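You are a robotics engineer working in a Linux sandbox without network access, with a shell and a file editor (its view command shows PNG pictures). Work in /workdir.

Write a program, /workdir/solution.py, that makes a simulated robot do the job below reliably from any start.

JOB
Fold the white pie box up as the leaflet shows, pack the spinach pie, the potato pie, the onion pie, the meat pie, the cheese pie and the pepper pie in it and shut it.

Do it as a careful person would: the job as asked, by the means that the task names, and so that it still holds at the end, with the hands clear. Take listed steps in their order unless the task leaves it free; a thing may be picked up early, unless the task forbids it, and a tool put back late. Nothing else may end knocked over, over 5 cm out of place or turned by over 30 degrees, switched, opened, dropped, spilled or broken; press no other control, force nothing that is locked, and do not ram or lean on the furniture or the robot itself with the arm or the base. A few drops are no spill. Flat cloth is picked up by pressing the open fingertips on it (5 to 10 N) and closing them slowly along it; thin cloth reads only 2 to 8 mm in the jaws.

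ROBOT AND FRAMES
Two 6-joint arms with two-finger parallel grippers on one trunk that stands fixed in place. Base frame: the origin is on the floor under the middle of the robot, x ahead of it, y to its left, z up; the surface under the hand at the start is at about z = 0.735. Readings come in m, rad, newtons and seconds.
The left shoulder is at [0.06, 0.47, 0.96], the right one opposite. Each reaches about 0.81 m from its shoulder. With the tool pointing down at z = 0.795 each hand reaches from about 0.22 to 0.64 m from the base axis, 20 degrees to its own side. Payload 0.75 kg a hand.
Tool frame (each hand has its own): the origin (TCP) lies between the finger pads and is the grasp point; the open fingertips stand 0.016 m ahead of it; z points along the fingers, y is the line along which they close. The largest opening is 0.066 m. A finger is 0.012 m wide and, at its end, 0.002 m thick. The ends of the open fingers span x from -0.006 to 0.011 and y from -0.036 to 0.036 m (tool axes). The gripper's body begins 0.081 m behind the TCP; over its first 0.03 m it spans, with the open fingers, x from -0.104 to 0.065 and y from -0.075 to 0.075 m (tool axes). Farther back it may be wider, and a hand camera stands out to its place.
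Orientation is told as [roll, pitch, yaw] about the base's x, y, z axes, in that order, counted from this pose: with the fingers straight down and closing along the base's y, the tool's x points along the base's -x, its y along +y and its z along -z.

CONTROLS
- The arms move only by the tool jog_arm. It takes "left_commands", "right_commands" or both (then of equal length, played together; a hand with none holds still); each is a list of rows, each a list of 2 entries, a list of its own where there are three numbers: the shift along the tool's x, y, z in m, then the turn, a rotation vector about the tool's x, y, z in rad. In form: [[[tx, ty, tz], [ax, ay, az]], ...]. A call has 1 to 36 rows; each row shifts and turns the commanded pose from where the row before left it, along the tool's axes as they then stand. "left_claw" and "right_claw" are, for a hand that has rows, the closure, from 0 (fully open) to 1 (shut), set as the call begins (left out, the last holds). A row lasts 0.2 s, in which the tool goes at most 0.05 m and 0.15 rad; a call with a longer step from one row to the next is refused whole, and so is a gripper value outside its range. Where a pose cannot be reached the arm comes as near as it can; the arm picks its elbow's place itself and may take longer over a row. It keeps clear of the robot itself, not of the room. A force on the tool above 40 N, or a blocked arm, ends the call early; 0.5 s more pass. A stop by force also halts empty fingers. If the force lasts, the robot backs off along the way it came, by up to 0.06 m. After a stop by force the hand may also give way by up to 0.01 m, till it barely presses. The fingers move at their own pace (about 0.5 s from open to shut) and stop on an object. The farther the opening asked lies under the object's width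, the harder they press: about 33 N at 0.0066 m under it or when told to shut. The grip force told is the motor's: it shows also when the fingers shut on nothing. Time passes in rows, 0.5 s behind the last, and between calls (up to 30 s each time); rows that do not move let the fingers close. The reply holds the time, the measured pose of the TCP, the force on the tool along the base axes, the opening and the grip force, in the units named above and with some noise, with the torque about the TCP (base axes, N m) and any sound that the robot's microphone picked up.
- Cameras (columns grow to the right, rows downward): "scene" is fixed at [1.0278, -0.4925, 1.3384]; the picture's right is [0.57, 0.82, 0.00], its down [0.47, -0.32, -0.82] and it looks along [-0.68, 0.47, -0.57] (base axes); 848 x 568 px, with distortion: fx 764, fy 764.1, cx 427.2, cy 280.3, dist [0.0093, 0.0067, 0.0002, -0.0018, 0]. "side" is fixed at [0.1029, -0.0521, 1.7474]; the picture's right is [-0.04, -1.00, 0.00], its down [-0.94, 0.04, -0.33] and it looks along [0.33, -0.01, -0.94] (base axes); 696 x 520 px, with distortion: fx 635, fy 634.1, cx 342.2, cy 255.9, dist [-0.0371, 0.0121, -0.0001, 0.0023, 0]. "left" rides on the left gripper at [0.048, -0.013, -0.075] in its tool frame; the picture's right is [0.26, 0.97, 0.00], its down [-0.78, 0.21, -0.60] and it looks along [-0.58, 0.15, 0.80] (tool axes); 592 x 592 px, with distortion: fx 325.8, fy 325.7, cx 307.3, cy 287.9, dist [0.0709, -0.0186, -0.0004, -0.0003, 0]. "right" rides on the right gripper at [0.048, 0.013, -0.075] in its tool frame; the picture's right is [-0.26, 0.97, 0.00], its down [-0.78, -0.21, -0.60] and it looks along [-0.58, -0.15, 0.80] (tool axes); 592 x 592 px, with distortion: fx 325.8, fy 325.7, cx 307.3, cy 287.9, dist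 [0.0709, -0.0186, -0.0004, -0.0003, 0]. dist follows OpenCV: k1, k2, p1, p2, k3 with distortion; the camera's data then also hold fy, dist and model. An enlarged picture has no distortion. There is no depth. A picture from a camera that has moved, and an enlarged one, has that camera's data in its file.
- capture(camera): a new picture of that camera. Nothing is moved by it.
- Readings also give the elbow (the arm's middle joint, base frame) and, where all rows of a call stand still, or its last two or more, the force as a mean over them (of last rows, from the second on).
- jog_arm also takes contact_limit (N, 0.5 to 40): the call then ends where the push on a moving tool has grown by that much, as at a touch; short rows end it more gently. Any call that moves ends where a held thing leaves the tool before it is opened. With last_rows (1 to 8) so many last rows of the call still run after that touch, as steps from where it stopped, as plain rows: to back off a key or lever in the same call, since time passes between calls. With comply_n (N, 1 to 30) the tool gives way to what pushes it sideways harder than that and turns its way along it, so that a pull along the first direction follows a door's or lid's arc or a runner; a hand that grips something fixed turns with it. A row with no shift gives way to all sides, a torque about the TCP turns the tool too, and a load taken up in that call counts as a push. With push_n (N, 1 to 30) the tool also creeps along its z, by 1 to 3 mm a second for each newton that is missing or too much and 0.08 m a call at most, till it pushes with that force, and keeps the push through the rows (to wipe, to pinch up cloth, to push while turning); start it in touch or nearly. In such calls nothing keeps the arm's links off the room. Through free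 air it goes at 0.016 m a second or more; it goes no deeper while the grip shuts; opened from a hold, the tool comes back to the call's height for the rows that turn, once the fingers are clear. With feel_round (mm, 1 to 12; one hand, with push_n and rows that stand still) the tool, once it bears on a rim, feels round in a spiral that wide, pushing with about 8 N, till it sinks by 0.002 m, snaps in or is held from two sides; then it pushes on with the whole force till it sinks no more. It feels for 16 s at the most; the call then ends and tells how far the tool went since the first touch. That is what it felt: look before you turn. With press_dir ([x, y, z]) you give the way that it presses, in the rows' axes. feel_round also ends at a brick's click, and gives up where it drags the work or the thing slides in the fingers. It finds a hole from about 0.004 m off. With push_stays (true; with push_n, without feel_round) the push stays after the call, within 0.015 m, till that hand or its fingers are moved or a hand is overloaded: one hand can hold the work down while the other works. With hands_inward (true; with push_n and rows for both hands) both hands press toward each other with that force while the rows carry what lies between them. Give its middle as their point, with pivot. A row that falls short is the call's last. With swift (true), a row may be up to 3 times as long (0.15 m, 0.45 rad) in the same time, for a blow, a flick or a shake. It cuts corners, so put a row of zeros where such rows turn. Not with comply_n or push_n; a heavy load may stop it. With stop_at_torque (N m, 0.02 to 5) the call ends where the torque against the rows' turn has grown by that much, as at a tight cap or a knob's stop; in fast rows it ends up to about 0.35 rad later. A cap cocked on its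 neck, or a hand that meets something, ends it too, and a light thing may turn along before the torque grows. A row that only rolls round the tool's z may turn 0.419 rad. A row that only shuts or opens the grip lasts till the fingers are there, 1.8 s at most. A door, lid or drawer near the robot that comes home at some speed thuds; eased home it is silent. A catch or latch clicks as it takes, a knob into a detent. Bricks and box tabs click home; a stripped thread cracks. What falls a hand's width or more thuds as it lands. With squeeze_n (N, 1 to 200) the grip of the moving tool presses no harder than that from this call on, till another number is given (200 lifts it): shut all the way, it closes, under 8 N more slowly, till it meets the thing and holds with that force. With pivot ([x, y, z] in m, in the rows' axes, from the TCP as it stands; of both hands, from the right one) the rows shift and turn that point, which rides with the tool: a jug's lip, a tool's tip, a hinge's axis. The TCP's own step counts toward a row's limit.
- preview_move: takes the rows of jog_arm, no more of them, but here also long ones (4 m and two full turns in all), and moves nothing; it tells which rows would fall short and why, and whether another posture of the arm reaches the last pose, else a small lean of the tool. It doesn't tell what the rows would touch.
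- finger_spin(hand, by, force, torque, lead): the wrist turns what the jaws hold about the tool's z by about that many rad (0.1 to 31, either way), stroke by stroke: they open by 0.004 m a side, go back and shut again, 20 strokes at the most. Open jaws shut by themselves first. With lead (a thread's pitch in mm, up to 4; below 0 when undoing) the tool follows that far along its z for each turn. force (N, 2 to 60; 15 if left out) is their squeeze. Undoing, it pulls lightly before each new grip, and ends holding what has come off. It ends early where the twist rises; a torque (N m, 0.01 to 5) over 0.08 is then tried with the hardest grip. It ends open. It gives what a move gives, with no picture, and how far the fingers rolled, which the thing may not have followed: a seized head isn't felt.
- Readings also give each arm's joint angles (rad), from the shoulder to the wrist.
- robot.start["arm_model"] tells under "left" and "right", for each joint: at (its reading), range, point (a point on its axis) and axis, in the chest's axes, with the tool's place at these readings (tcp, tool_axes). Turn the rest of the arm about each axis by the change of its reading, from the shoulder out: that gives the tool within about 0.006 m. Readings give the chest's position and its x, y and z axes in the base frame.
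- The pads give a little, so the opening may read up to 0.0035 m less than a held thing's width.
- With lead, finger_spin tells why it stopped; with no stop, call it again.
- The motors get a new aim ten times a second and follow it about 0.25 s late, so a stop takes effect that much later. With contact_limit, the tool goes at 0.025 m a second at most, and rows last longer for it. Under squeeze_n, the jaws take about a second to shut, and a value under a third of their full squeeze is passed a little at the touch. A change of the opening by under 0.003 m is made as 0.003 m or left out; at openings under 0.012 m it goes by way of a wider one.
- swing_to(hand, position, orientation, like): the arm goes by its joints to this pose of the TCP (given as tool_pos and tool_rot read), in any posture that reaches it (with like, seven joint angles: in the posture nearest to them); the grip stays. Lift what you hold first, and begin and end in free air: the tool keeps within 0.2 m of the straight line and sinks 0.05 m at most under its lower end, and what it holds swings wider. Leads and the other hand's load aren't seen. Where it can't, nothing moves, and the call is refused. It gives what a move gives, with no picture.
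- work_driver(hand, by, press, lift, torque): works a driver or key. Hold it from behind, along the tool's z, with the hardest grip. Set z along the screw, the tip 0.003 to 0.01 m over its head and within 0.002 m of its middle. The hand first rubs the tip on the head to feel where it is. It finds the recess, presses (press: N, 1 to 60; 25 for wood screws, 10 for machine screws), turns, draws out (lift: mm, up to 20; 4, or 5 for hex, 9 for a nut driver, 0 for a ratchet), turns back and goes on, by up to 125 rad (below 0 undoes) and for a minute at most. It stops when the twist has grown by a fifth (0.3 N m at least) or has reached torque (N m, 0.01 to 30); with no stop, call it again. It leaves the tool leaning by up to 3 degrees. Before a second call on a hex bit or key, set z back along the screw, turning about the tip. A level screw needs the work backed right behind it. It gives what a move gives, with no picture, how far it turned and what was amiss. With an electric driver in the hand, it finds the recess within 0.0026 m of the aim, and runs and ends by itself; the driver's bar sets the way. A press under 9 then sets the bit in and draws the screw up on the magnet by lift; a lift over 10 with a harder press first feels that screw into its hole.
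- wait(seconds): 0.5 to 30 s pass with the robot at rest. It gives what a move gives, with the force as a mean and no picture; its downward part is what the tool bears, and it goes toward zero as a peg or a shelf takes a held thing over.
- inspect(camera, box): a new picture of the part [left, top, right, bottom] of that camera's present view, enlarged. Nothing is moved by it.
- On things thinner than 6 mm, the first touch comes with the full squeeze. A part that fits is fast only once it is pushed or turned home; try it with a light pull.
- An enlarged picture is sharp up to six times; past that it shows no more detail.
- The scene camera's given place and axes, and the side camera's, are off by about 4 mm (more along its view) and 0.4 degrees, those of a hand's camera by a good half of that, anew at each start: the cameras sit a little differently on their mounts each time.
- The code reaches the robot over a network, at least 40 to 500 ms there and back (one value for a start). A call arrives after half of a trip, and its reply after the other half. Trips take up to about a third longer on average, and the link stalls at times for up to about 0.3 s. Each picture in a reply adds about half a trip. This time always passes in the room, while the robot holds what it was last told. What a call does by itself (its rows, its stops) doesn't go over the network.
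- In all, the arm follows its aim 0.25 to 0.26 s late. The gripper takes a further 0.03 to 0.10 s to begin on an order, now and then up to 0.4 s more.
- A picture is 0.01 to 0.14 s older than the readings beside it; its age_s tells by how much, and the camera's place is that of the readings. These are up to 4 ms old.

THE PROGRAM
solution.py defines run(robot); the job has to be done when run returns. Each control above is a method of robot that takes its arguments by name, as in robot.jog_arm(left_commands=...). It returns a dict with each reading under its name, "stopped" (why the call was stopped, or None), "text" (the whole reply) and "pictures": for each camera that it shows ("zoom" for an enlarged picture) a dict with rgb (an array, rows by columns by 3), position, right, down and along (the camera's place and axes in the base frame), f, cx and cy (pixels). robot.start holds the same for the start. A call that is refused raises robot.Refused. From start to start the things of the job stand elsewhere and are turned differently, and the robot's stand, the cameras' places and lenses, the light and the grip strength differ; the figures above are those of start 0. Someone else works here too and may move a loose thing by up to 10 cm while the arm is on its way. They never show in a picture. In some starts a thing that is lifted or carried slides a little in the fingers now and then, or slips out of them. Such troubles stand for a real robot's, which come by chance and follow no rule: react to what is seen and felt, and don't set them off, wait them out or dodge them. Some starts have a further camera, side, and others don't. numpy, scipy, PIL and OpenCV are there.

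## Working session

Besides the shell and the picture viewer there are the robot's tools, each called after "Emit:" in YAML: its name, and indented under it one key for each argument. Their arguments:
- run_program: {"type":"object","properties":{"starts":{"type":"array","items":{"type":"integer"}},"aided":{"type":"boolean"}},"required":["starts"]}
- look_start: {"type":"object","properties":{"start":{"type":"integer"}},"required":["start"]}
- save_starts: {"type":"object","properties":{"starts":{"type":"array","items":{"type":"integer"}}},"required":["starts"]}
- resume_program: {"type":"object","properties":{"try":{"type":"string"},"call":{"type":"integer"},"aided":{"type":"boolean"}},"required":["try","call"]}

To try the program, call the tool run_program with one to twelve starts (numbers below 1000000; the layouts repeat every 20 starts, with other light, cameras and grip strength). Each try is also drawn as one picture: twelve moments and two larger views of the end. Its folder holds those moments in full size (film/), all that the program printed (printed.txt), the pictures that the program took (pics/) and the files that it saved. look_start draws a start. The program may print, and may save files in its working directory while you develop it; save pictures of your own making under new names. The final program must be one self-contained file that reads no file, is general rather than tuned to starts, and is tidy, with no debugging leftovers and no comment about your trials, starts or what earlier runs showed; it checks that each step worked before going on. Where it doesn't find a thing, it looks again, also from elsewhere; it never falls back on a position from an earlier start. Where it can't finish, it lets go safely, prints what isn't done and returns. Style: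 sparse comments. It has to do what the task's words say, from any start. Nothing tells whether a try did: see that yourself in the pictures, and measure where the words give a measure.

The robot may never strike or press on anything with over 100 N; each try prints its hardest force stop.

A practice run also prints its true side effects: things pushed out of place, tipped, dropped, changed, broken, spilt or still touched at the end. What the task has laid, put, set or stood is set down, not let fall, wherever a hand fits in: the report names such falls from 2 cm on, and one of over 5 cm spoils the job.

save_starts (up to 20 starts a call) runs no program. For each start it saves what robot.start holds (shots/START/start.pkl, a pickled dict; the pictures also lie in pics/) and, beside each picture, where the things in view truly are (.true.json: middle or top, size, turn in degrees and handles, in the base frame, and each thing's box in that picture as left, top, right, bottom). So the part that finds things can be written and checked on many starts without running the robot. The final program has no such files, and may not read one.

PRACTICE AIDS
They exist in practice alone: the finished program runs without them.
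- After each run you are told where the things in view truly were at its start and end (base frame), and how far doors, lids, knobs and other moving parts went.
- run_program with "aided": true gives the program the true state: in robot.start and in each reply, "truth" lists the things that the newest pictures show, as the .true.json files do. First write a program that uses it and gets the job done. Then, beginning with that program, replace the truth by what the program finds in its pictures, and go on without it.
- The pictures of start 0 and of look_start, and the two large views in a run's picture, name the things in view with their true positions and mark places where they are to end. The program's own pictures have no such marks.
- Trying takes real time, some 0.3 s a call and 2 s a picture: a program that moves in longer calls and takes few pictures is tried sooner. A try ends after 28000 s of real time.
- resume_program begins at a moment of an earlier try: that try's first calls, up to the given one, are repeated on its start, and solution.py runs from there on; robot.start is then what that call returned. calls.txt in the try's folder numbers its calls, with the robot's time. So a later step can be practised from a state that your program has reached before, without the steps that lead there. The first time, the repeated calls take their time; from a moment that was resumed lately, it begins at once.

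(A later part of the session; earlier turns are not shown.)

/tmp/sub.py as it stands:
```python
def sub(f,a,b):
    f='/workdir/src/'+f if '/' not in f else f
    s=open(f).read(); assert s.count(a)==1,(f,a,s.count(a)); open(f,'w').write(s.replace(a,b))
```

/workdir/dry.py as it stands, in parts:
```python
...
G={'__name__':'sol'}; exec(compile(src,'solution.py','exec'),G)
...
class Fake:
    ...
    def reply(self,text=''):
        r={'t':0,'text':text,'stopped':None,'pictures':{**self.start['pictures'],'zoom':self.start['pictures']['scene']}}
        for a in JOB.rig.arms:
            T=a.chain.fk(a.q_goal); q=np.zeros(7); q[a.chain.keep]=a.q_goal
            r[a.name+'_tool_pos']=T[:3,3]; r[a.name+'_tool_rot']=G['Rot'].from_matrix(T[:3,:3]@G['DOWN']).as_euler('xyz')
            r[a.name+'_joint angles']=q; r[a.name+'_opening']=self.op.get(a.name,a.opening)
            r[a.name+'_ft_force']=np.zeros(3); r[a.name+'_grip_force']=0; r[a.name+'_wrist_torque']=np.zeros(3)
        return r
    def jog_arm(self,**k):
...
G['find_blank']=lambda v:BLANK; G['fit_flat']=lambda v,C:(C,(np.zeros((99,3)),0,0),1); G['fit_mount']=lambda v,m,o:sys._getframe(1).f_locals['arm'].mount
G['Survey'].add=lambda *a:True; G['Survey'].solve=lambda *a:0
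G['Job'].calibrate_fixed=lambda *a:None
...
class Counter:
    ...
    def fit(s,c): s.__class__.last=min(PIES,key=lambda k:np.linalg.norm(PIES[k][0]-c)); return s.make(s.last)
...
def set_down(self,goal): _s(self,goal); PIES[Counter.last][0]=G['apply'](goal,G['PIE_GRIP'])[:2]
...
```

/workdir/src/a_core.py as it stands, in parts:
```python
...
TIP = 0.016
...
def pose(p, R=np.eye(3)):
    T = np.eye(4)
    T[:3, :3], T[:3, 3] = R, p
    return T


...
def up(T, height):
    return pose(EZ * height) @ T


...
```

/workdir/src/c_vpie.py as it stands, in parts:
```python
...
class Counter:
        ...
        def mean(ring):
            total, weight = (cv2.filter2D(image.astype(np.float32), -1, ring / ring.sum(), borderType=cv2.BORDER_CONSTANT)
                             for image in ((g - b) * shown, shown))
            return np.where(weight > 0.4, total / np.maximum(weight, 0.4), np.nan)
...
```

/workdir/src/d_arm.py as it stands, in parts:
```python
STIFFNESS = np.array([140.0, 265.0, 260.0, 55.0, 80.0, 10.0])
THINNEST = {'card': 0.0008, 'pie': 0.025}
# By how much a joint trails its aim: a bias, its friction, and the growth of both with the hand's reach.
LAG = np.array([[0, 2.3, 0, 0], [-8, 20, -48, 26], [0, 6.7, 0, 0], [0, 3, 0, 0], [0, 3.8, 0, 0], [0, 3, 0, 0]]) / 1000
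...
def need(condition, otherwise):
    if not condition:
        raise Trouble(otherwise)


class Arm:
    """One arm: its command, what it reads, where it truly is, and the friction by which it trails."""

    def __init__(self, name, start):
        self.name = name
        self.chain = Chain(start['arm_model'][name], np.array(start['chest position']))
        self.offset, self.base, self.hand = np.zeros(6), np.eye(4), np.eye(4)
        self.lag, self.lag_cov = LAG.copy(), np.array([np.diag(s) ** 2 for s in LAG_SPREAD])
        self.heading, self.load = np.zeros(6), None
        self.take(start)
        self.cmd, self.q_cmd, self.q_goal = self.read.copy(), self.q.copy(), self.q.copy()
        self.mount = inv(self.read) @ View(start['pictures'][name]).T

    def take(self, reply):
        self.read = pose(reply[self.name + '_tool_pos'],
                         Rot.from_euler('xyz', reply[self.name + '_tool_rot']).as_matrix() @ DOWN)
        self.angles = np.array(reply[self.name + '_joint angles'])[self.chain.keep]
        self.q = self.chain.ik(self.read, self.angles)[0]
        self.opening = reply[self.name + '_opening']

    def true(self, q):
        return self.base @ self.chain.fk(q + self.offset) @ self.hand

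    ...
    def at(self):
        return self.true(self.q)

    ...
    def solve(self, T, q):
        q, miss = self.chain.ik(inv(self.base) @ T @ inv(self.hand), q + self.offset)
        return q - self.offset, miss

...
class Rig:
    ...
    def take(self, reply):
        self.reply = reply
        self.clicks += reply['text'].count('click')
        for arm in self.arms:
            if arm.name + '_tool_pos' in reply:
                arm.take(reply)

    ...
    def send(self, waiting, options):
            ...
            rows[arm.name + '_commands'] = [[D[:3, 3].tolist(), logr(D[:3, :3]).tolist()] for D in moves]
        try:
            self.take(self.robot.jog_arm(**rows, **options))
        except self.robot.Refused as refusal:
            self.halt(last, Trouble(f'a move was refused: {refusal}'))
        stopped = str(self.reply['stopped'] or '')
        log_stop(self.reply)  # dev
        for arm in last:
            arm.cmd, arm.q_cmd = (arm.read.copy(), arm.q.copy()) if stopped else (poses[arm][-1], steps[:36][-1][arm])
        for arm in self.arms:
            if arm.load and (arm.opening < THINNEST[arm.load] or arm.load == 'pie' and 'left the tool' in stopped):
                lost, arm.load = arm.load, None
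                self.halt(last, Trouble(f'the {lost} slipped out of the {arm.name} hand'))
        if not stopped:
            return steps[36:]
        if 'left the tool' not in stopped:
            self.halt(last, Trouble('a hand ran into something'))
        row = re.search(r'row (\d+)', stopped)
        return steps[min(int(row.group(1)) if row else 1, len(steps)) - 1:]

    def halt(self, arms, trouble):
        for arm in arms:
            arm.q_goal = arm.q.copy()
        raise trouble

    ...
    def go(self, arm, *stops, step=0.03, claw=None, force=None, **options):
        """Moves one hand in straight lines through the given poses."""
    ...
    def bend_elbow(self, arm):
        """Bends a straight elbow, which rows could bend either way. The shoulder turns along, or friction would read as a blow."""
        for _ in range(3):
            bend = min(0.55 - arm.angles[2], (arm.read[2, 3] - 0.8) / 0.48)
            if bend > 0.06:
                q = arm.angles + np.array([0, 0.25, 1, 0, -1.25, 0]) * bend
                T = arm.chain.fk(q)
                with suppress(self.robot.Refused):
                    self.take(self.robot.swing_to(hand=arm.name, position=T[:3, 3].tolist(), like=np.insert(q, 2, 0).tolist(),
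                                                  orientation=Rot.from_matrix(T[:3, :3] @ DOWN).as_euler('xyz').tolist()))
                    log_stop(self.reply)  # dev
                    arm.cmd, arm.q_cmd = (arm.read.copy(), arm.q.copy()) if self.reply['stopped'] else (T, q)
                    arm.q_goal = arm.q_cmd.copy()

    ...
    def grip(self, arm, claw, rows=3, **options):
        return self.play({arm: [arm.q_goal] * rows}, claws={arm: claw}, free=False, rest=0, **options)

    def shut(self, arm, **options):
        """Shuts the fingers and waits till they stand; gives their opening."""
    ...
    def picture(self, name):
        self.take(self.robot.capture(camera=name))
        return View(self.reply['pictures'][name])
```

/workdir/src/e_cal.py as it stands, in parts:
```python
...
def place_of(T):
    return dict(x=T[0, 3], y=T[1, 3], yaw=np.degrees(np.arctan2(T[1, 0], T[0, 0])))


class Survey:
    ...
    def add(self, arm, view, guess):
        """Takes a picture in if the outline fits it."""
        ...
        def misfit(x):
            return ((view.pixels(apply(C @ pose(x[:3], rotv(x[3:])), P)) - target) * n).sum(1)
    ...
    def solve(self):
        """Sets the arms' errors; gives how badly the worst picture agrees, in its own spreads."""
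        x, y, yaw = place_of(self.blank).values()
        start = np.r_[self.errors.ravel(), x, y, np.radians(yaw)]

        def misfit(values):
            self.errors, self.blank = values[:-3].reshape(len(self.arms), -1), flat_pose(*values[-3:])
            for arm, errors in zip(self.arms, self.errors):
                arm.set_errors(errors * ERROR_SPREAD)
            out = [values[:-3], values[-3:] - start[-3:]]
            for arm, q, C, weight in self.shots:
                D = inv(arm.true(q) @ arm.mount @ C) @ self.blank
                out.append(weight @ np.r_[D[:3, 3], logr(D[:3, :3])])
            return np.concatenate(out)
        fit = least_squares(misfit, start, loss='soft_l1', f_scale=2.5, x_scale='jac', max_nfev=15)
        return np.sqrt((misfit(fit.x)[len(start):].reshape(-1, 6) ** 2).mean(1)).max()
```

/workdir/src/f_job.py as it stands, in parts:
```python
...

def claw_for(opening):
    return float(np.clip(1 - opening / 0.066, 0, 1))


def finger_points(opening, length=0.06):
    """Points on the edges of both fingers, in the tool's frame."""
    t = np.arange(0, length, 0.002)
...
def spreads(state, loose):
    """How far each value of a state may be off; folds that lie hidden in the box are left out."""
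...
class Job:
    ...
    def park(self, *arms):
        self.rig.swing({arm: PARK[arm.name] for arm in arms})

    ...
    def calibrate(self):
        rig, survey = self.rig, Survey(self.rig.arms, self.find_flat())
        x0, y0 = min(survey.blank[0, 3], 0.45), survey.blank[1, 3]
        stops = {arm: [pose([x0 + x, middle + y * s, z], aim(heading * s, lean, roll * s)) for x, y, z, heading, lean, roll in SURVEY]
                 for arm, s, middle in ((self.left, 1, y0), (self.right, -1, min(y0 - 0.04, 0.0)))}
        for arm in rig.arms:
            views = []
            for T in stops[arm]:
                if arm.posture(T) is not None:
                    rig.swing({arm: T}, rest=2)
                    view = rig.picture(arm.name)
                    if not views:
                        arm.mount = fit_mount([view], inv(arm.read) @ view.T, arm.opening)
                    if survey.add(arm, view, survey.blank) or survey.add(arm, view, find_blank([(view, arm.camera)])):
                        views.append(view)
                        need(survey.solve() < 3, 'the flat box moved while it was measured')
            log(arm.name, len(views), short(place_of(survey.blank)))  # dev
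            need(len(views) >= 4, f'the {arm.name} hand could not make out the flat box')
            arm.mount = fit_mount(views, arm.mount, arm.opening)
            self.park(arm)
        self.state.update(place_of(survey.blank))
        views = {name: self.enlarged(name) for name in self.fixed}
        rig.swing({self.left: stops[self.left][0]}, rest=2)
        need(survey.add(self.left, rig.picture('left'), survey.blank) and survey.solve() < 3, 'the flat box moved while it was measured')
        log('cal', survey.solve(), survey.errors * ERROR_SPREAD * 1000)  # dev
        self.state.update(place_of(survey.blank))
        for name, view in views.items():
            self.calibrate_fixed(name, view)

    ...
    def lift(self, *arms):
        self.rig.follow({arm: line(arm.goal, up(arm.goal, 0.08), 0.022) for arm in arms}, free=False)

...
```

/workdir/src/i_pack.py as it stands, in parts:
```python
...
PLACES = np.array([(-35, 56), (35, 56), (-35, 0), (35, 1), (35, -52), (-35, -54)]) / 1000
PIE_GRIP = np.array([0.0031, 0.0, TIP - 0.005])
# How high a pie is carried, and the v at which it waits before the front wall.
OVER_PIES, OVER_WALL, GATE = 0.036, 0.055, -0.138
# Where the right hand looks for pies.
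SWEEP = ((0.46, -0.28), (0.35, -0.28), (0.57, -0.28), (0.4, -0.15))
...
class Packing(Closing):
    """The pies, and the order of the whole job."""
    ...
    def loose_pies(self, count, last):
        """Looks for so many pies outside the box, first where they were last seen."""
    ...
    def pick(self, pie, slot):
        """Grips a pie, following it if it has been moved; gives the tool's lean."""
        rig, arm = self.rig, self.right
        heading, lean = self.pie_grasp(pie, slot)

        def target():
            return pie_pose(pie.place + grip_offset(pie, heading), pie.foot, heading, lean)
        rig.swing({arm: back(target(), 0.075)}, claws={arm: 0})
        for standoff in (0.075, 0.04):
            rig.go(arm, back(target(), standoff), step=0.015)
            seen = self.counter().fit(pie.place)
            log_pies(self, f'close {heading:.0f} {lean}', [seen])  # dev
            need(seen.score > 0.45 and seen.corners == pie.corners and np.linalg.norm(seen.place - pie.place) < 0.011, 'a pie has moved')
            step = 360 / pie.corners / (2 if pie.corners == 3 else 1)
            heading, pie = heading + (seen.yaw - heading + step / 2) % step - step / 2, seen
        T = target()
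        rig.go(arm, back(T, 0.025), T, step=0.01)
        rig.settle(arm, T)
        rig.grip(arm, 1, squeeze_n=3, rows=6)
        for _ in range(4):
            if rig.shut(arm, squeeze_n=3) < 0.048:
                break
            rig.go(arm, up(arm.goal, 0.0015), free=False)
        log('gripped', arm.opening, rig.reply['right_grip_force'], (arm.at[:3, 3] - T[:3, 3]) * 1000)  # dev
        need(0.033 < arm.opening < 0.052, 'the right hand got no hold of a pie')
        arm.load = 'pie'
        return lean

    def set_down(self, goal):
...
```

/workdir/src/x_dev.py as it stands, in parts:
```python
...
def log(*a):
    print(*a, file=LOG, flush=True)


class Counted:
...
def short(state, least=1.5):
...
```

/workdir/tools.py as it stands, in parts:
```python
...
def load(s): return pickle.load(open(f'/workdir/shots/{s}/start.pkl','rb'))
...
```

```bash
cd /workdir && python3 - <<'E'
import sys; sys.path.insert(0,'/tmp')
from sub import sub
sub('e_cal.py','''"""Sets the arms' errors; gives how badly the worst picture agrees, in its own spreads."""''','''"""Sets the arms' errors; gives how badly each picture agrees, in its own spreads."""''')
sub('e_cal.py','''        return np.sqrt((misfit(fit.x)[len(start):].reshape(-1, 6) ** 2).mean(1)).max()
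''','''        return np.sqrt((misfit(fit.x)[len(start):].reshape(-1, 6) ** 2).mean(1))

    def weed(self, arm):
        """Leaves out the pictures that disagree with the rest; gives how many of an arm's remain."""
        while self.shots:
            misfits = self.solve()
            log('weed', misfits)  # dev
            if misfits.max() < 2:
                break
            del self.shots[misfits.argmax()]
        return sum(shot[0] is arm for shot in self.shots)
''')
sub('f_job.py','''                        need(survey.solve() < 3, 'the flat box moved while it was measured')
            log(arm.name, len(views), short(place_of(survey.blank)))  # dev
            need(len(views) >= 4, f'the {arm.name} hand could not make out the flat box')
''','''                        survey.solve()
            log(arm.name, len(views), short(place_of(survey.blank)))  # dev
            need(survey.weed(arm) >= 4, f'the {arm.name} hand could not make out the flat box')
''')
sub('f_job.py','''        need(survey.add(self.left, rig.picture('left'), survey.blank) and survey.solve() < 3, 'the flat box moved while it was measured')
''','''        steady = survey.add(self.left, rig.picture('left'), survey.blank) and survey.solve().max() < 3
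        need(steady, 'the flat box moved while it was measured')
''')
sub('d_arm.py','''THINNEST = {'card': 0.0008, 'pie': 0.025}
''','''THINNEST = {'card': 0.0008, 'pie': 0.032}
STILL = [[0, 0, 0], [0, 0, 0]]
''')
sub('d_arm.py','''class Arm:
    """One arm''','''def claw_for(opening):
    return float(np.clip(1 - opening / 0.066, 0, 1))


class Arm:
    """One arm''')
sub('f_job.py','''def claw_for(opening):
    return float(np.clip(1 - opening / 0.066, 0, 1))


''','')
sub('d_arm.py','''        self.heading, self.load = np.zeros(6), None
''','''        self.heading, self.load, self.width = np.zeros(6), None, None
''')
sub('d_arm.py','''        self.opening = reply[self.name + '_opening']
''','''        self.opening, self.squeeze = reply[self.name + '_opening'], reply[self.name + '_grip_force']
''')
sub('d_arm.py','''            if arm.load and (arm.opening < THINNEST[arm.load] or arm.load == 'pie' and 'left the tool' in stopped):
''','''            if arm.load and not self.holds(arm):
''')
sub('d_arm.py','''    def halt(self, arms, trouble):
''','''    def nip(self, arm, width):
        """Closes the fingers gently to a width and no further, so that the give of a soft thing bounds their force."""
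        arm.width = width
        self.take(self.robot.jog_arm(**{arm.name + '_commands': [STILL] * 7, arm.name + '_claw': claw_for(width)}, squeeze_n=3))
        log('nip', width, arm.opening, arm.squeeze, self.reply['stopped'])  # dev

    def holds(self, arm):
        """Whether a hand still has its load; a slack hold of a pie is tightened by small steps."""
        while arm.load == 'pie' and arm.squeeze < 1.2 and arm.opening < arm.width + 0.0015:
            if arm.width - 0.003 < THINNEST['pie']:
                return False
            self.nip(arm, arm.width - 0.003)
        return arm.opening > THINNEST[arm.load]

    def halt(self, arms, trouble):
''')
sub('i_pack.py','''        rig.grip(arm, 1, squeeze_n=3, rows=6)
        for _ in range(4):
            if rig.shut(arm, squeeze_n=3) < 0.048:
                break
            rig.go(arm, up(arm.goal, 0.0015), free=False)
        log('gripped', arm.opening, rig.reply['right_grip_force'], (arm.at[:3, 3] - T[:3, 3]) * 1000)  # dev
        need(0.033 < arm.opening < 0.052, 'the right hand got no hold of a pie')
        arm.load = 'pie'
        return lean
''','''        rig.nip(arm, PIE_NIP[pie.corners])
        for _ in range(4):
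            if arm.opening < arm.width + 0.0055:
                break
            rig.go(arm, up(arm.goal, 0.0015), free=False, rest=3)
        arm.load = 'pie'
        log('gripped', arm.opening, arm.squeeze, (arm.at[:3, 3] - T[:3, 3]) * 1000)  # dev
        need(rig.holds(arm) and arm.opening < 0.052, 'the right hand got no hold of a pie')
        return lean
''')
sub('i_pack.py','''PIE_GRIP = np.array([0.0031, 0.0, TIP - 0.005])
''','''PIE_GRIP = np.array([0.0031, 0.0, TIP - 0.005])
# The opening to which the fingers close on a pie with so many corners: a few mm under its width.
PIE_NIP = {3: 0.0415, 4: 0.038}
''')
sub('/workdir/dry.py',"G['Survey'].solve=lambda *a:0","G['Survey'].solve=lambda *a:np.zeros(1); G['Survey'].weed=lambda *a:7")
sub('/workdir/dry.py',"r[a.name+'_grip_force']=0;","r[a.name+'_grip_force']=2;")
E
cat src/c_vpie.py; python3 -c "
import json,glob
for s in range(20):
    T={}
    for f in glob.glob(f'shots/{s}/pics/*.true.json'):
        for t in json.load(open(f))['things']: T[t['name']]=t
    print(s,[(k[:3],[round(a*1000,1) for a in t['size']]) for k,t in sorted(T.items()) if k.endswith(' pie')][:6])
" | head -8
```

```text
PIE_FOOT = TABLE + 0.004
# By the number of corners: the radius through their centres, the middle and half the height of the outline,
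# and its seeming middle on varnished wood, which mirrors the pie.
PIE_SHAPES = {3: (0.0146, 0.008, 0.004, -0.009), 4: (0.0135, 0.011, 0.008, 0.002)}
PIE_ROUND = 0.012
# Each pie's corners and its filling, in logarithms: the least and the usual red over green, and half the least green over blue.
PIES = {'spinach': (3, (0.0, 0.39, 0.3)), 'potato': (3, (0.25, 0.4, 0.37)), 'onion': (3, (0.43, 0.5, 0.09)),
        'meat': (4, (0.21, 0.43, 0.1)), 'cheese': (4, (0.15, 0.18, 0.18)), 'pepper': (4, (0.67, 1.03, 0.28))}
Pie = namedtuple('Pie', 'name corners place foot yaw score counter')


def pie_reach(corners, yaw, directions):
    """How far a pie with a side along yaw reaches from its middle in the given directions."""
    angles = np.radians(yaw + 90 + (np.arange(corners) + 0.5) * 360 / corners)
    return PIE_SHAPES[corners][0] * (directions @ np.array([np.cos(angles), np.sin(angles)])).max(-1) + PIE_ROUND


def distinct(pies):
    kept = []
    for pie in sorted(pies, key=lambda pie: -pie.score):
        if all(np.linalg.norm(pie.place - other.place) > 0.033 for other in kept):
            kept.append(pie)
    return kept


class Counter:
    """A hand's picture, read for pies."""

    def __init__(self, view, camera):
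        self.view, self.camera = view, camera
        self.rgb = cv2.GaussianBlur(view.rgb.astype(np.float32), (0, 0), 1) + 8
        self.dark = 0.31 * np.percentile(self.rgb[..., 0], 90)

    def colours(self, xy, height=0.009):
        """Logarithms of red, green and blue over the given places, and where these show."""
        Q = apply(inv(self.camera), np.concatenate([xy, np.full(xy.shape[:-1] + (1,), PIE_FOOT + height)], -1))
        px = self.view.pixels(Q)
        rgb = sample(self.rgb, px)
        r, g, b = np.moveaxis(np.log(rgb), -1, 0)
        return r, g, b, self.view.within(px) & (Q[..., 2] > 0.03) & (rgb[..., 0] > self.dark)

    def clutter(self, xy):
        """Which share of these places shows anything but tray or card."""
        r, _, b, shown = self.colours(xy)
        return np.mean(np.where(shown, r - b > 0.9, 0.1))

    def outline(self, near, slant):
        """The shape, turn and place at which an outline best parts yellow crust from what lies round it."""
        _, g, b, shown = self.colours(grid(near, 0.052, 0.001))
        rim = shown & (np.abs(np.linalg.norm(grid(0, 0.052, 0.001), axis=2) - 0.038) < 0.007)
        grounds = np.percentile((g - b)[rim], [25, 65]) if rim.any() else [0]
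        fields = [(np.clip((g - b - ground) / 0.2 - 1.2, -1, 1) * shown).astype(np.float32) for ground in grounds]
        best, cells = (-9.0,), grid(0, 0.04, 0.001) @ COMPASS.T
        for corners, (_, _, smear, _) in PIE_SHAPES.items():
            for yaw in range(0, 360 // corners, 5):
                beyond = (cells - pie_reach(corners, yaw, COMPASS) - smear * np.abs(COMPASS @ slant)).max(2)
                inner, outer = (np.clip(s * beyond / 0.001, 0, 1) * (np.abs(beyond) < 0.004) for s in (-1, 1))
                kernel = (inner / inner.sum() - outer / outer.sum()).astype(np.float32) / 2
                for field in fields:
                    _, contrast, _, at = cv2.minMaxLoc(cv2.matchTemplate(field, kernel, cv2.TM_CCORR))
                    best = max(best, (contrast, corners, yaw, at))
        return *best[:3], near + np.array(best[3]) * 0.001 - 0.012

    def fit(self, near):
        slant = (near - self.camera[:2, 3]) / (self.camera[2, 3] - PIE_FOOT)
        contrast, corners, yaw, middle = self.outline(near, slant)
        _, height, smear, mirrored = PIE_SHAPES[corners]
        reach = pie_reach(corners, yaw, COMPASS) + smear * np.abs(COMPASS @ slant)
        edge = (reach / np.maximum(COMPASS @ COMPASS.T, 1e-6)).min(1)
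        r, g, b, shown = self.colours(middle + (edge + np.array([[-0.004], [-0.002], [0.003], [0.006]]))[..., None] * COMPASS)
        closed = np.where(shown.all(0), np.clip(((g - b)[:2].max(0) - (g - b)[2:].min(0)) / 0.2, 0, 1), 0.4).mean()
        on_wood = np.mean(((r - b > 0.8) & shown)[3]) > 0.6
        place = middle - slant * ((mirrored if on_wood else height) - 0.009)
        r, g, b, shown = self.colours(grid(place, 0.009, 0.001), 0.012 if on_wood else 0.016)
        filling = np.r_[np.percentile(r - g, [4, 50]), np.percentile(g - b, 4) / 2]
        name = min(PIES, key=lambda name: (PIES[name][0] != corners, np.linalg.norm(filling - PIES[name][1])))
        score = contrast * closed * (1 if shown.all() and np.linalg.norm(slant) < 1 else 0.8)
        self.parts = contrast, closed, on_wood, shown.mean(), np.linalg.norm(slant)  # dev
        return Pie(name, corners, place, TABLE if on_wood else PIE_FOOT, yaw, score, self)

    def pies(self, centre, half, least):
        """The pies within half of a place, the clearest first."""
        xy, radius = grid(centre, half, 0.003), np.linalg.norm(grid(0, 0.039, 0.003), axis=2)
        _, g, b, shown = self.colours(xy)

        def mean(ring):
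            total, weight = (cv2.filter2D(image.astype(np.float32), -1, ring / ring.sum(), borderType=cv2.BORDER_CONSTANT)
                             for image in ((g - b) * shown, shown))
            return np.where(weight > 0.4, total / np.maximum(weight, 0.4), np.nan)
        likely = np.nan_to_num(mean((radius > 0.012) & (radius < 0.024)) - mean((radius > 0.031) & (radius < 0.038)))
        found = []
        for _ in range(14):
            _, score, _, (i, j) = cv2.minMaxLoc(likely)
            if score < 0.1:
                break
            found.append(self.fit(xy[j, i]))
            self.allparts = {**getattr(self, 'allparts', {}), id(found[-1]): (score, *self.parts)}  # dev
            likely[np.linalg.norm(xy - xy[j, i], axis=2) < 0.025] = 0
        return distinct([pie for pie in found if pie.score > least])
0 [('che', [44.0, 44.0, 22.0]), ('mea', [44.0, 44.0, 22.0]), ('oni', [51.0, 49.0, 22.0]), ('pep', [44.0, 44.0, 22.0]), ('pot', [51.0, 49.0, 22.0]), ('spi', [51.0, 49.0, 22.0])]
1 [('che', [44.0, 44.0, 22.0]), ('mea', [44.0, 44.0, 22.0]), ('oni', [51.0, 49.0, 22.0]), ('pep', [44.0, 44.0, 22.0]), ('pot', [51.0, 49.0, 22.0]), ('spi', [51.0, 49.0, 22.0])]
2 [('che', [44.0, 44.0, 22.0]), ('mea', [44.0, 44.0, 22.0]), ('oni', [51.0, 49.0, 22.0]), ('pep', [44.0, 44.0, 22.0]), ('pot', [51.0, 49.0, 22.0]), ('spi', [51.0, 49.0, 22.0])]
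3 [('che', [44.0, 44.0, 22.0]), ('mea', [44.0, 44.0, 22.0]), ('oni', [51.0, 49.0, 22.0]), ('pep', [44.0, 44.0, 22.0]), ('pot', [51.0, 49.0, 22.0]), ('spi', [51.0, 49.0, 22.0])]
4 [('che', [44.0, 44.0, 22.0]), ('mea', [44.0, 44.0, 22.0]), ('oni', [51.0, 49.0, 22.0]), ('pep', [44.0, 44.0, 22.0]), ('pot', [51.0, 49.0, 22.0]), ('spi', [51.0, 49.0, 22.0])]
5 [('che', [44.0, 44.0, 22.0]), ('mea', [44.0, 44.0, 22.0]), ('oni', [51.0, 49.0, 22.0]), ('pep', [44.0, 44.0, 22.0]), ('pot', [51.0, 49.0, 22.0]), ('spi', [51.0, 49.0, 22.0])]
6 [('che', [44.0, 44.0, 22.0]), ('mea', [44.0, 44.0, 22.0]), ('oni', [51.0, 49.0, 22.0]), ('pep', [44.0, 44.0, 22.0]), ('pot', [51.0, 49.0, 22.0]), ('spi', [51.0, 49.0, 22.0])]
7 [('che', [44.0, 44.0, 22.0]), ('mea', [44.0, 44.0, 22.0]), ('oni', [51.0, 49.0, 22.0]), ('pep', [44.0, 44.0, 22.0]), ('pot', [51.0, 49.0, 22.0]), ('spi', [51.0, 49.0, 22.0])]
```

```bash
cd /workdir && python3 - <<'E'
import sys; sys.path.insert(0,'/tmp')
from sub import sub
sub('d_arm.py','''    def true(self, q):
''','''    def commanded(self, T, q, stopped):
        """Notes the command that a call has left standing."""
        self.cmd, self.q_cmd = (self.read.copy(), self.q.copy()) if stopped else (T, q)

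    def true(self, q):
''')
sub('d_arm.py','''            arm.cmd, arm.q_cmd = (arm.read.copy(), arm.q.copy()) if stopped else (poses[arm][-1], steps[:36][-1][arm])
''','''            arm.commanded(poses[arm][-1], steps[:36][-1][arm], stopped)
''')
sub('d_arm.py','''                    arm.cmd, arm.q_cmd = (arm.read.copy(), arm.q.copy()) if self.reply['stopped'] else (T, q)
''','''                    arm.commanded(T, q, self.reply['stopped'])
''')
sub('d_arm.py','''        log('nip', width''','''        arm.commanded(arm.cmd, arm.q_cmd, self.reply['stopped'])
        log('nip', width''')
E
cat > /tmp/exph.py <<'E'


def experiment(robot):
    job = Packing(Counted(robot))
    rig, arm = job.rig, job.right
    job.calibrate()
    job.park(job.left)
    pies = job.loose_pies(6, [])
    job.state['y'] += 0.1
    job.state['yaw'] = 0
    for w in (0.0415, 0.0385, 0.0355, 0.0325):
        rig.nip(arm, w)
        for _ in range(2):
            rig.go(arm, up(arm.goal, 0.005))
            log('  empty', arm.opening, arm.squeeze)
    rig.grip(arm, 0, squeeze_n=200)
    for pie in pies[:6]:
        try:
            job.pick(pie, 3)
            start = arm.goal
            for T in (up(start, 0.015), up(start, 0.036), pose([0, 0.05, 0.036]) @ start, up(start, 0.036)):
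                rig.go(arm, T, step=0.015, rest=0)
                log('  ', pie.name, arm.opening, arm.squeeze)
            job.set_down(start)
        except Trouble as t:
            log('TROUBLE', t)
            arm.load = None
            rig.grip(arm, 0, squeeze_n=200)
            job.lift(arm)
    print('DONE')
E
./build.sh && python3 dry.py 3 | tail -12 && ./build.sh "" /tmp/exph.py
```

```text
tight pack:1868 pack_pies:1900 achieve:1929 {'rtray': 1}
tight pick:1837 pack:1860 pack_pies:1900 {'rtray': -17}
tight pack:1866 pack_pies:1900 achieve:1929 {'rtray': -17}
tight pack:1868 pack_pies:1900 achieve:1929 {'rtray': 1}
ELBOW right [ 0.21  0.98  0.43  0.1   1.69 -1.17] [ 0.63 -0.33  0.93]
tight pick:1837 pack:1860 pack_pies:1900 {'rtray': -17}
tight pack:1866 pack_pies:1900 achieve:1929 {'rtray': -17}
tight pack:1868 pack_pies:1900 achieve:1929 {'rtray': 1}
# STAGE 8 shutting the lid
tight tuck_lid:1691 shut:1721 achieve:1929 {'rtray': 6}
DONE
dry ok 518 calls 2626 rows 178 pics
```

Emit:
run_program:
  starts: [77,73,75,60]
  aided: true

```text
start 77: the program ran to its end; ended at 264 s after 151 calls; force stops 0; side effects: potato pie broken; picture: runs/093_start77/film.png
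truly, at the start (base frame, m): white pie box middle [0.437, 0.036, 0.736], turned 23.0 degrees; spinach pie middle [0.403, -0.239, 0.75], turned -98.0 degrees; white pie box inside top [0.437, 0.038, 0.738], turned 23.0 degrees; potato pie middle [0.483, -0.242, 0.75], turned -89.0 degrees; onion pie middle [0.563, -0.246, 0.75], turned -80.0 degrees; meat pie middle [0.403, -0.319, 0.75], turned -98.0 degrees; cheese pie middle [0.483, -0.322, 0.75], turned -89.0 degrees; pepper pie middle [0.563, -0.326, 0.75], turned -80.0 degrees; white pie box left side middle [0.333, -0.008, 0.736], turned to 0.0 degrees (shut 90.0, open 0.0); white pie box left back ear middle [0.288, 0.101, 0.736], turned to 0.0 degrees (shut 90.0, open 0.0); white pie box back wall middle [0.392, 0.145, 0.736], turned to -0.0 degrees (shut 90.0, open 0.0); white pie box left front ear middle [0.379, -0.119, 0.736], turned to 0.0 degrees (shut 90.0, open 0.0); white pie box front wall middle [0.483, -0.073, 0.736], turned to -0.0 degrees (shut 90.0, open 0.0); bowl grommet middle [0.337, -0.45, 0.755], turned -90.0 degrees; white pie box wall top middle [0.492, -0.096, 0.736], turned to 0.0 degrees (shut 90.0, open 0.0); pierced wind cover middle [0.432, -0.455, 0.77], turned -90.0 degrees
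truly, at the end (base frame, m): white pie box middle [0.437, 0.036, 0.736], turned 23.0 degrees; spinach pie middle [0.402, -0.24, 0.75], turned -99.0 degrees; white pie box inside top [0.437, 0.038, 0.738], turned 23.0 degrees; potato pie middle [0.48, -0.245, 0.75], turned -90.0 degrees; onion pie middle [0.561, -0.249, 0.75], turned -80.0 degrees; meat pie middle [0.405, -0.32, 0.75], turned -98.0 degrees; cheese pie middle [0.468, -0.296, 0.75], turned -91.0 degrees; pepper pie middle [0.559, -0.328, 0.75], turned -80.0 degrees; baking tray middle [0.485, -0.283, 0.739], turned -92.0 degrees; white pie box inner wall middle [0.502, -0.119, 0.736], turned to 0.0 degrees (shut 90.0, open 0.0); white pie box wall top middle [0.492, -0.096, 0.736], turned to 0.0 degrees (shut 90.0, open 0.0); white pie box front wall middle [0.483, -0.073, 0.736], turned to -0.0 degrees (shut 90.0, open 0.0); white pie box right front ear middle [0.588, -0.032, 0.736], turned to -0.0 degrees (shut 90.0, open 0.0); white pie box lid flap middle [0.307, 0.35, 0.736], turned to 0.0 degrees (shut 90.0, open 0.0); white pie box left front ear middle [0.379, -0.119, 0.736], turned to 0.0 degrees (shut 90.0, open 0.0); pierced wind cover middle [0.432, -0.455, 0.77], turned -90.0 degrees
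truly, parts that move: white pie box left side turns from 90 (shut) to 0 (open) degrees: 0 at the start, 0 to 0 on the way, 0 at the end; white pie box left back ear turns from 90 (shut) to 0 (open) degrees: 0 at the start, 0 to 0 on the way, 0 at the end; white pie box back wall turns from 90 (shut) to 0 (open) degrees: -0 at the start, -0 to -0 on the way, -0 at the end; white pie box left front ear turns from 90 (shut) to 0 (open) degrees: 0 at the start, 0 to 0 on the way, 0 at the end; white pie box front wall turns from 90 (shut) to 0 (open) degrees: -0 at the start, -0 to -0 on the way, -0 at the end; white pie box wall top turns from 90 (shut) to 0 (open) degrees: 0 at the start, 0 to 0 on the way, 0 at the end; white pie box inner wall turns from 90 (shut) to 0 (open) degrees: 0 at the start, 0 to 0 on the way, 0 at the end; white pie box right side turns from 90 (shut) to 0 (open) degrees: 0 at the start, 0 to 0 on the way, 0 at the end
DONE

start 73: the program ran to its end; ended at 277 s after 164 calls; force stops 0; side effects: none; picture: runs/093_start73/film.png
truly, at the start (base frame, m): white pie box middle [0.437, 0.024, 0.736], turned -1.0 degrees; spinach pie middle [0.407, -0.229, 0.75], turned -99.0 degrees; white pie box inside top [0.437, 0.026, 0.738], turned -1.0 degrees; potato pie middle [0.487, -0.234, 0.75], turned -90.0 degrees; onion pie middle [0.567, -0.24, 0.75], turned -81.0 degrees; meat pie middle [0.406, -0.31, 0.75], turned -99.0 degrees; cheese pie middle [0.486, -0.314, 0.75], turned -90.0 degrees; pepper pie middle [0.565, -0.319, 0.75], turned -81.0 degrees; bowl grommet middle [0.337, -0.45, 0.755], turned -90.0 degrees; pierced wind cover middle [0.432, -0.455, 0.77], turned -90.0 degrees; baking tray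 middle [0.488, -0.275, 0.739], turned -93.0 degrees; white pie box left side middle [0.323, 0.027, 0.736], turned to 0.0 degrees (shut 90.0, open 0.0); white pie box left back ear middle [0.326, 0.144, 0.736], turned to 0.0 degrees (shut 90.0, open 0.0); brass shaft sleeve middle [0.332, -0.53, 0.775], turned -90.0 degrees; white pie box inner wall middle [0.433, -0.143, 0.736], turned to 0.0 degrees (shut 90.0, open 0.0); white pie box back wall middle [0.439, 0.142, 0.736], turned to -0.0 degrees (shut 90.0, open 0.0)
truly, at the end (base frame, m): white pie box middle [0.437, 0.024, 0.736], turned -1.0 degrees; spinach pie middle [0.404, -0.232, 0.75], turned -100.0 degrees; white pie box inside top [0.437, 0.026, 0.738], turned -1.0 degrees; potato pie middle [0.487, -0.235, 0.75], turned -91.0 degrees; onion pie middle [0.565, -0.241, 0.75], turned -81.0 degrees; meat pie middle [0.405, -0.309, 0.75], turned -101.0 degrees; cheese pie middle [0.481, -0.315, 0.75], turned -91.0 degrees; pepper pie middle [0.566, -0.32, 0.75], turned -80.0 degrees; baking tray middle [0.488, -0.275, 0.739], turned -93.0 degrees; white pie box right front ear middle [0.547, -0.099, 0.736], turned to -0.0 degrees (shut 90.0, open 0.0); white pie box inner wall middle [0.433, -0.143, 0.736], turned to 0.0 degrees (shut 90.0, open 0.0); white pie box wall top middle [0.433, -0.119, 0.736], turned to 0.0 degrees (shut 90.0, open 0.0); white pie box front wall middle [0.434, -0.094, 0.736], turned to -0.0 degrees (shut 90.0, open 0.0); pierced wind cover middle [0.432, -0.455, 0.77], turned -90.0 degrees; white pie box left lid wing middle [0.338, 0.261, 0.736], turned to 0.0 degrees (shut 90.0, open 0.0); white pie box lid flap middle [0.444, 0.364, 0.736], turned to 0.0 degrees (shut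 90.0, open 0.0)
truly, parts that move: white pie box left side turns from 90 (shut) to 0 (open) degrees: 0 at the start, 0 to 0 on the way, 0 at the end; white pie box left back ear turns from 90 (shut) to 0 (open) degrees: 0 at the start, 0 to 0 on the way, 0 at the end; white pie box inner wall turns from 90 (shut) to 0 (open) degrees: 0 at the start, 0 to 0 on the way, 0 at the end; white pie box back wall turns from 90 (shut) to 0 (open) degrees: -0 at the start, -0 to -0 on the way, -0 at the end; white pie box left front ear turns from 90 (shut) to 0 (open) degrees: -0 at the start, -0 to -0 on the way, -0 at the end; white pie box front wall turns from 90 (shut) to 0 (open) degrees: -0 at the start, -0 to -0 on the way, -0 at the end; white pie box wall top turns from 90 (shut) to 0 (open) degrees: 0 at the start, 0 to 0 on the way, 0 at the end; white pie box left lid wing turns from 90 (shut) to 0 (open) degrees: 0 at the start, 0 to 0 on the way, 0 at the end
DONE

start 75: the program ran to its end; ended at 255 s after 163 calls; force stops 0; side effects: none; picture: runs/093_start75/film.png
truly, at the start (base frame, m): white pie box middle [0.481, 0.016, 0.736], turned -4.0 degrees; spinach pie middle [0.408, -0.245, 0.75], turned -94.0 degrees; white pie box inside top [0.481, 0.018, 0.738], turned -4.0 degrees; potato pie middle [0.488, -0.243, 0.75], turned -85.0 degrees; onion pie middle [0.568, -0.241, 0.75], turned -76.0 degrees; meat pie middle [0.414, -0.326, 0.75], turned -94.0 degrees; cheese pie middle [0.494, -0.323, 0.75], turned -85.0 degrees; pepper pie middle [0.574, -0.32, 0.75], turned -76.0 degrees; white pie box left side middle [0.368, 0.024, 0.736], turned to 0.0 degrees (shut 90.0, open 0.0); white pie box left front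 ear middle [0.36, -0.096, 0.736], turned to 0.0 degrees (shut 90.0, open 0.0); pierced wind cover middle [0.432, -0.455, 0.77], turned -90.0 degrees; brass shaft sleeve middle [0.332, -0.53, 0.775], turned -90.0 degrees; bowl grommet middle [0.337, -0.45, 0.755], turned -90.0 degrees; clay pipe bowl middle [0.412, -0.555, 0.772], turned -90.0 degrees; white pie box left back ear middle [0.377, 0.141, 0.736], turned to 0.0 degrees (shut 90.0, open 0.0); white pie box front wall middle [0.473, -0.102, 0.736], turned to -0.0 degrees (shut 90.0, open 0.0)
truly, at the end (base frame, m): white pie box middle [0.481, 0.016, 0.736], turned -4.0 degrees; spinach pie middle [0.411, -0.245, 0.75], turned -94.0 degrees; white pie box inside top [0.481, 0.018, 0.738], turned -4.0 degrees; potato pie middle [0.489, -0.245, 0.75], turned -85.0 degrees; onion pie middle [0.567, -0.244, 0.75], turned -76.0 degrees; meat pie middle [0.418, -0.326, 0.75], turned -95.0 degrees; cheese pie middle [0.494, -0.322, 0.75], turned -84.0 degrees; pepper pie middle [0.575, -0.319, 0.75], turned -76.0 degrees; baking tray middle [0.493, -0.283, 0.739], turned -88.0 degrees; white pie box right front ear middle [0.586, -0.111, 0.736], turned to 0.0 degrees (shut 90.0, open 0.0); white pie box inner wall middle [0.47, -0.151, 0.736], turned to 0.0 degrees (shut 90.0, open 0.0); white pie box wall top middle [0.472, -0.126, 0.736], turned to 0.0 degrees (shut 90.0, open 0.0); white pie box front wall middle [0.473, -0.102, 0.736], turned to -0.0 degrees (shut 90.0, open 0.0); pierced wind cover middle [0.432, -0.455, 0.77], turned -90.0 degrees; white pie box right side middle [0.594, 0.009, 0.736], turned to 0.0 degrees (shut 90.0, open 0.0); white pie box left lid wing middle [0.394, 0.257, 0.736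], turned to 0.0 degrees (shut 90.0, open 0.0)
truly, parts that move: white pie box left side turns from 90 (shut) to 0 (open) degrees: 0 at the start, 0 to 0 on the way, 0 at the end; white pie box left front ear turns from 90 (shut) to 0 (open) degrees: 0 at the start, 0 to 0 on the way, 0 at the end; white pie box left back ear turns from 90 (shut) to 0 (open) degrees: 0 at the start, 0 to 0 on the way, 0 at the end; white pie box front wall turns from 90 (shut) to 0 (open) degrees: -0 at the start, -0 to -0 on the way, -0 at the end; white pie box wall top turns from 90 (shut) to 0 (open) degrees: 0 at the start, 0 to 0 on the way, 0 at the end; white pie box back wall turns from 90 (shut) to 0 (open) degrees: -0 at the start, -0 to -0 on the way, -0 at the end; white pie box left lid wing turns from 90 (shut) to 0 (open) degrees: 0 at the start, 0 to 0 on the way, 0 at the end; white pie box lid turns from 90 (shut) to 0 (open) degrees: 0 at the start, 0 to 0 on the way, 0 at the end
DONE

start 60: the program ran to its end; ended at 240 s after 160 calls; force stops 0; side effects: none; picture: runs/093_start60/film.png
truly, at the start (base frame, m): white pie box middle [0.386, 0.025, 0.736], turned -16.0 degrees; spinach pie middle [0.39, -0.237, 0.75], turned -92.0 degrees; white pie box inside top [0.387, 0.027, 0.738], turned -16.0 degrees; potato pie middle [0.469, -0.232, 0.75], turned -83.0 degrees; onion pie middle [0.549, -0.227, 0.75], turned -74.0 degrees; meat pie middle [0.398, -0.317, 0.75], turned -92.0 degrees; cheese pie middle [0.478, -0.312, 0.75], turned -83.0 degrees; pepper pie middle [0.558, -0.306, 0.75], turned -74.0 degrees; white pie box left side middle [0.277, 0.056, 0.736], turned to 0.0 degrees (shut 90.0, open 0.0); white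 pie box left front ear middle [0.245, -0.06, 0.736], turned to 0.0 degrees (shut 90.0, open 0.0); white pie box front wall middle [0.355, -0.089, 0.736], turned to -0.0 degrees (shut 90.0, open 0.0); white pie box wall top middle [0.348, -0.113, 0.736], turned to 0.0 degrees (shut 90.0, open 0.0); white pie box inner wall middle [0.341, -0.136, 0.736], turned to 0.0 degrees (shut 90.0, open 0.0); bowl grommet middle [0.337, -0.45, 0.755], turned -90.0 degrees; white pie box left back ear middle [0.309, 0.169, 0.736], turned to 0.0 degrees (shut 90.0, open 0.0); brass shaft sleeve middle [0.332, -0.53, 0.775], turned -90.0 degrees
truly, at the end (base frame, m): white pie box middle [0.386, 0.025, 0.736], turned -16.0 degrees; spinach pie middle [0.389, -0.237, 0.75], turned -93.0 degrees; white pie box inside top [0.387, 0.027, 0.738], turned -16.0 degrees; potato pie middle [0.47, -0.233, 0.75], turned -84.0 degrees; onion pie middle [0.549, -0.228, 0.75], turned -75.0 degrees; meat pie middle [0.4, -0.318, 0.75], turned -92.0 degrees; cheese pie middle [0.478, -0.312, 0.75], turned -83.0 degrees; pepper pie middle [0.56, -0.307, 0.75], turned -73.0 degrees; baking tray middle [0.476, -0.272, 0.739], turned -86.0 degrees; white pie box right front ear middle [0.463, -0.121, 0.736], turned to 0.0 degrees (shut 90.0, open 0.0); white pie box inner wall middle [0.341, -0.136, 0.736], turned to 0.0 degrees (shut 90.0, open 0.0); white pie box wall top middle [0.348, -0.113, 0.736], turned to 0.0 degrees (shut 90.0, open 0.0); white pie box front wall middle [0.355, -0.089, 0.736], turned to -0.0 degrees (shut 90.0, open 0.0); pierced wind cover middle [0.432, -0.455, 0.77], turned -90.0 degrees; white pie box right side middle [0.495, -0.005, 0.736], turned to 0.0 degrees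 (shut 90.0, open 0.0); white pie box left lid wing middle [0.349, 0.279, 0.736], turned to 0.0 degrees (shut 90.0, open 0.0)
truly, parts that move: white pie box left side turns from 90 (shut) to 0 (open) degrees: 0 at the start, 0 to 0 on the way, 0 at the end; white pie box left front ear turns from 90 (shut) to 0 (open) degrees: 0 at the start, 0 to 0 on the way, 0 at the end; white pie box front wall turns from 90 (shut) to 0 (open) degrees: -0 at the start, -0 to -0 on the way, -0 at the end; white pie box wall top turns from 90 (shut) to 0 (open) degrees: 0 at the start, 0 to 0 on the way, 0 at the end; white pie box inner wall turns from 90 (shut) to 0 (open) degrees: 0 at the start, 0 to 0 on the way, 0 at the end; white pie box left back ear turns from 90 (shut) to 0 (open) degrees: 0 at the start, 0 to 0 on the way, 0 at the end; white pie box back wall turns from 90 (shut) to 0 (open) degrees: -0 at the start, -0 to -0 on the way, -0 at the end; white pie box left lid wing turns from 90 (shut) to 0 (open) degrees: 0 at the start, 0 to 0 on the way, 0 at the end
DONE
```

```bash
cd /workdir; cat runs/093_start77/log.txt | cut -c1-200; for s in 73 75 60; do echo == $s; grep -E "weed|nip|TROUBLE|STOPPED" runs/093_start$s/log.txt | cut -c1-140; done
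```

```text
left 7 x=440 y=30 yaw=22
weed [0.65 0.61 0.7  1.12 0.49 0.44 0.9 ]
right 7 x=438 y=30 yaw=22
weed [0.66 0.61 0.7  1.12 0.49 0.44 0.9  0.27 0.37 0.32 0.55 0.73 0.46 0.42]
cal [0.58 0.6  0.75 1.11 0.54 0.46 0.91 0.27 0.37 0.32 0.55 0.73 0.46 0.42 0.3 ] [[  4.51  -9.51   8.25  23.26 -18.48  59.15  -0.13   0.5    0.95   2.37   5.1   -0.15   0.04   0.04   0.02  -1.89  -2.6
 [  1.35   6.47  -2.02 -42.71   9.27   4.79   0.13  -0.5   -0.84   0.06  -3.94   0.15  -0.23  -0.13   0.03   2.75  -0.12   0.01]]
scene 424 0.71
side 674 0.88
pies 47 loose pep(0.94 560,-334 e-3,-8) che(0.94 480,-329 e-3,-7) mea(0.92 399,-325 e-4,-6) spi(0.91 403,-246 e0,-7) pot(0.87 483,-251 e0,-9) oni(0.86 563,-256 e0,-10)
nip 0.0415 0.041 0.2 None
  empty 0.041 0.1
  empty 0.041 0.0
nip 0.0385 0.0372 0.1 None
  empty 0.0372 0.0
  empty 0.0372 0.1
nip 0.0355 0.036 0.0 None
  empty 0.036 0.0
  empty 0.036 0.0
nip 0.0325 0.0322 0.1 None
  empty 0.0322 0.1
  empty 0.0322 0.0
pies 63 close 10 14 pep(0.91 561,-334 e-2,-8)
pies 65 close 10 14 pep(0.84 561,-334 e-2,-8)
nip 0.038 0.0384 2.1 stopped in row 7 (right hand): the held thing left the tool; the commanded pose is now the measured one
gripped 0.0384 2.1 [2.33 0.45 0.5 ]
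   pepper 0.0384 1.8
   pepper 0.0384 2.1
   pepper 0.0384 2.1
   pepper 0.0384 2.3
@ 74 down 0.0384 | x=437 y=37 yaw=23
pies 79 close 90 14 pot(0.09 468,-319 e-0,-23 IS cheese)
TROUBLE a pie has moved
pies 84 close 80 14 mea(0.75 400,-323 e-3,-4)
pies 86 close 80 14 mea(0.75 401,-323 e-2,-4)
nip 0.038 0.0394 2.1 None
gripped 0.0394 2.1 [-0.54 -0.06  0.08]
   meat 0.0394 2.0
   meat 0.0394 2.3
   meat 0.0394 1.7
   meat 0.0394 2.3
@ 98 down 0.0394 | x=437 y=36 yaw=23
pies 103 close 80 14 spi(0.64 404,-246 e1,-7)
pies 105 close 80 14 spi(0.59 405,-244 e2,-5)
nip 0.0415 0.0425 1.9 None
gripped 0.0425 1.9 [-0.01 -0.27 -0.89]
   spinach 0.0425 1.7
   spinach 0.0425 2.5
   spinach 0.0425 2.5
   spinach 0.0425 1.9
@ 115 down 0.0425 | x=437 y=36 yaw=23
pies 120 close 90 14 pot(0.85 483,-250 e0,-8)
pies 122 close 90 14 pot(0.82 483,-249 e0,-7)
nip 0.0415 0.0422 1.0 stopped in row 7 (right hand): the held thing left the tool; the commanded pose is now the measured one
gripped 0.0422 1.0 [ 1.38  1.58 -0.36]
nip 0.0385 0.0384 0.1 stopped in row 4 (right hand): the held thing left the tool; the commanded pose is now the measured one
nip 0.0355 0.0379 2.2 None
   potato 0.0379 1.7
   potato 0.0379 1.8
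   potato 0.0379 1.7
   potato 0.0379 2.4
@ 133 down 0.0379 | x=437 y=37 yaw=23
pies 138 close 40 14 oni(0.94 564,-254 e1,-8)
pies 140 close 40 14 oni(0.88 565,-254 e2,-8)
nip 0.0415 0.0418 2.5 stopped in row 7 (right hand): the held thing left the tool; the commanded pose is now the measured one
gripped 0.0418 2.5 [1.49 2.5  1.07]
   onion 0.0418 2.4
   onion 0.0418 2.2
   onion 0.0418 2.4
   onion 0.0418 2.3
@ 149 down 0.0418 | x=437 y=37 yaw=23
== 73
weed [0.32 0.56 0.39 0.33 0.64 0.36 0.59]
weed [0.33 0.56 0.39 0.34 0.64 0.36 0.6  0.56 0.9  0.64 1.86 8.55 2.87]
weed [0.33 0.56 0.39 0.33 0.64 0.36 0.59 0.52 1.1  0.6  1.42 2.5 ]
weed [0.33 0.56 0.39 0.34 0.64 0.36 0.59 0.41 0.63 0.59 0.54]
nip 0.0415 0.041 0.1 None
nip 0.0385 0.037 0.1 None
nip 0.0355 0.037 0.1 None
nip 0.0325 0.0331 0.2 None
nip 0.038 0.0393 2.3 None
nip 0.038 0.0391 2.2 None
nip 0.0415 0.0441 2.5 None
nip 0.038 0.0395 3.0 None
nip 0.0415 0.0429 3.0 None
nip 0.0415 0.0441 1.4 None
== 75
weed [0.33 0.38 0.38 0.3  0.82 0.62 0.71]
weed [0.34 0.39 0.37 0.3  0.83 0.62 0.7  0.33 0.91 0.61 0.34 0.54 0.36]
nip 0.0415 0.0409 0.1 None
nip 0.0385 0.037 0.1 None
nip 0.0355 0.036 0.1 None
nip 0.0325 0.0319 0.0 None
nip 0.038 0.0391 1.4 None
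nip 0.038 0.04 2.2 None
nip 0.038 0.0387 2.7 None
nip 0.0415 0.0424 2.8 None
nip 0.0415 0.0421 3.1 stopped in row 7 (right hand): the held thing left the tool; the commanded pose is now the measured one
nip 0.0415 0.0428 2.0 None
== 60
weed [0.17 0.49 0.65 0.42 0.56 0.78 0.61]
weed [0.17 0.5  0.65 0.43 0.56 0.78 0.61 0.49 0.71 0.26 0.51 0.78 0.3  0.67]
nip 0.0415 0.0412 0.1 None
nip 0.0385 0.037 0.1 None
nip 0.0355 0.037 0.1 None
nip 0.0325 0.033 0.2 None
nip 0.038 0.0437 1.9 None
nip 0.038 0.0403 1.9 None
nip 0.038 0.04 1.7 None
nip 0.0415 0.0445 2.7 None
nip 0.0415 0.0426 2.6 None
nip 0.0415 0.0426 2.9 None
```

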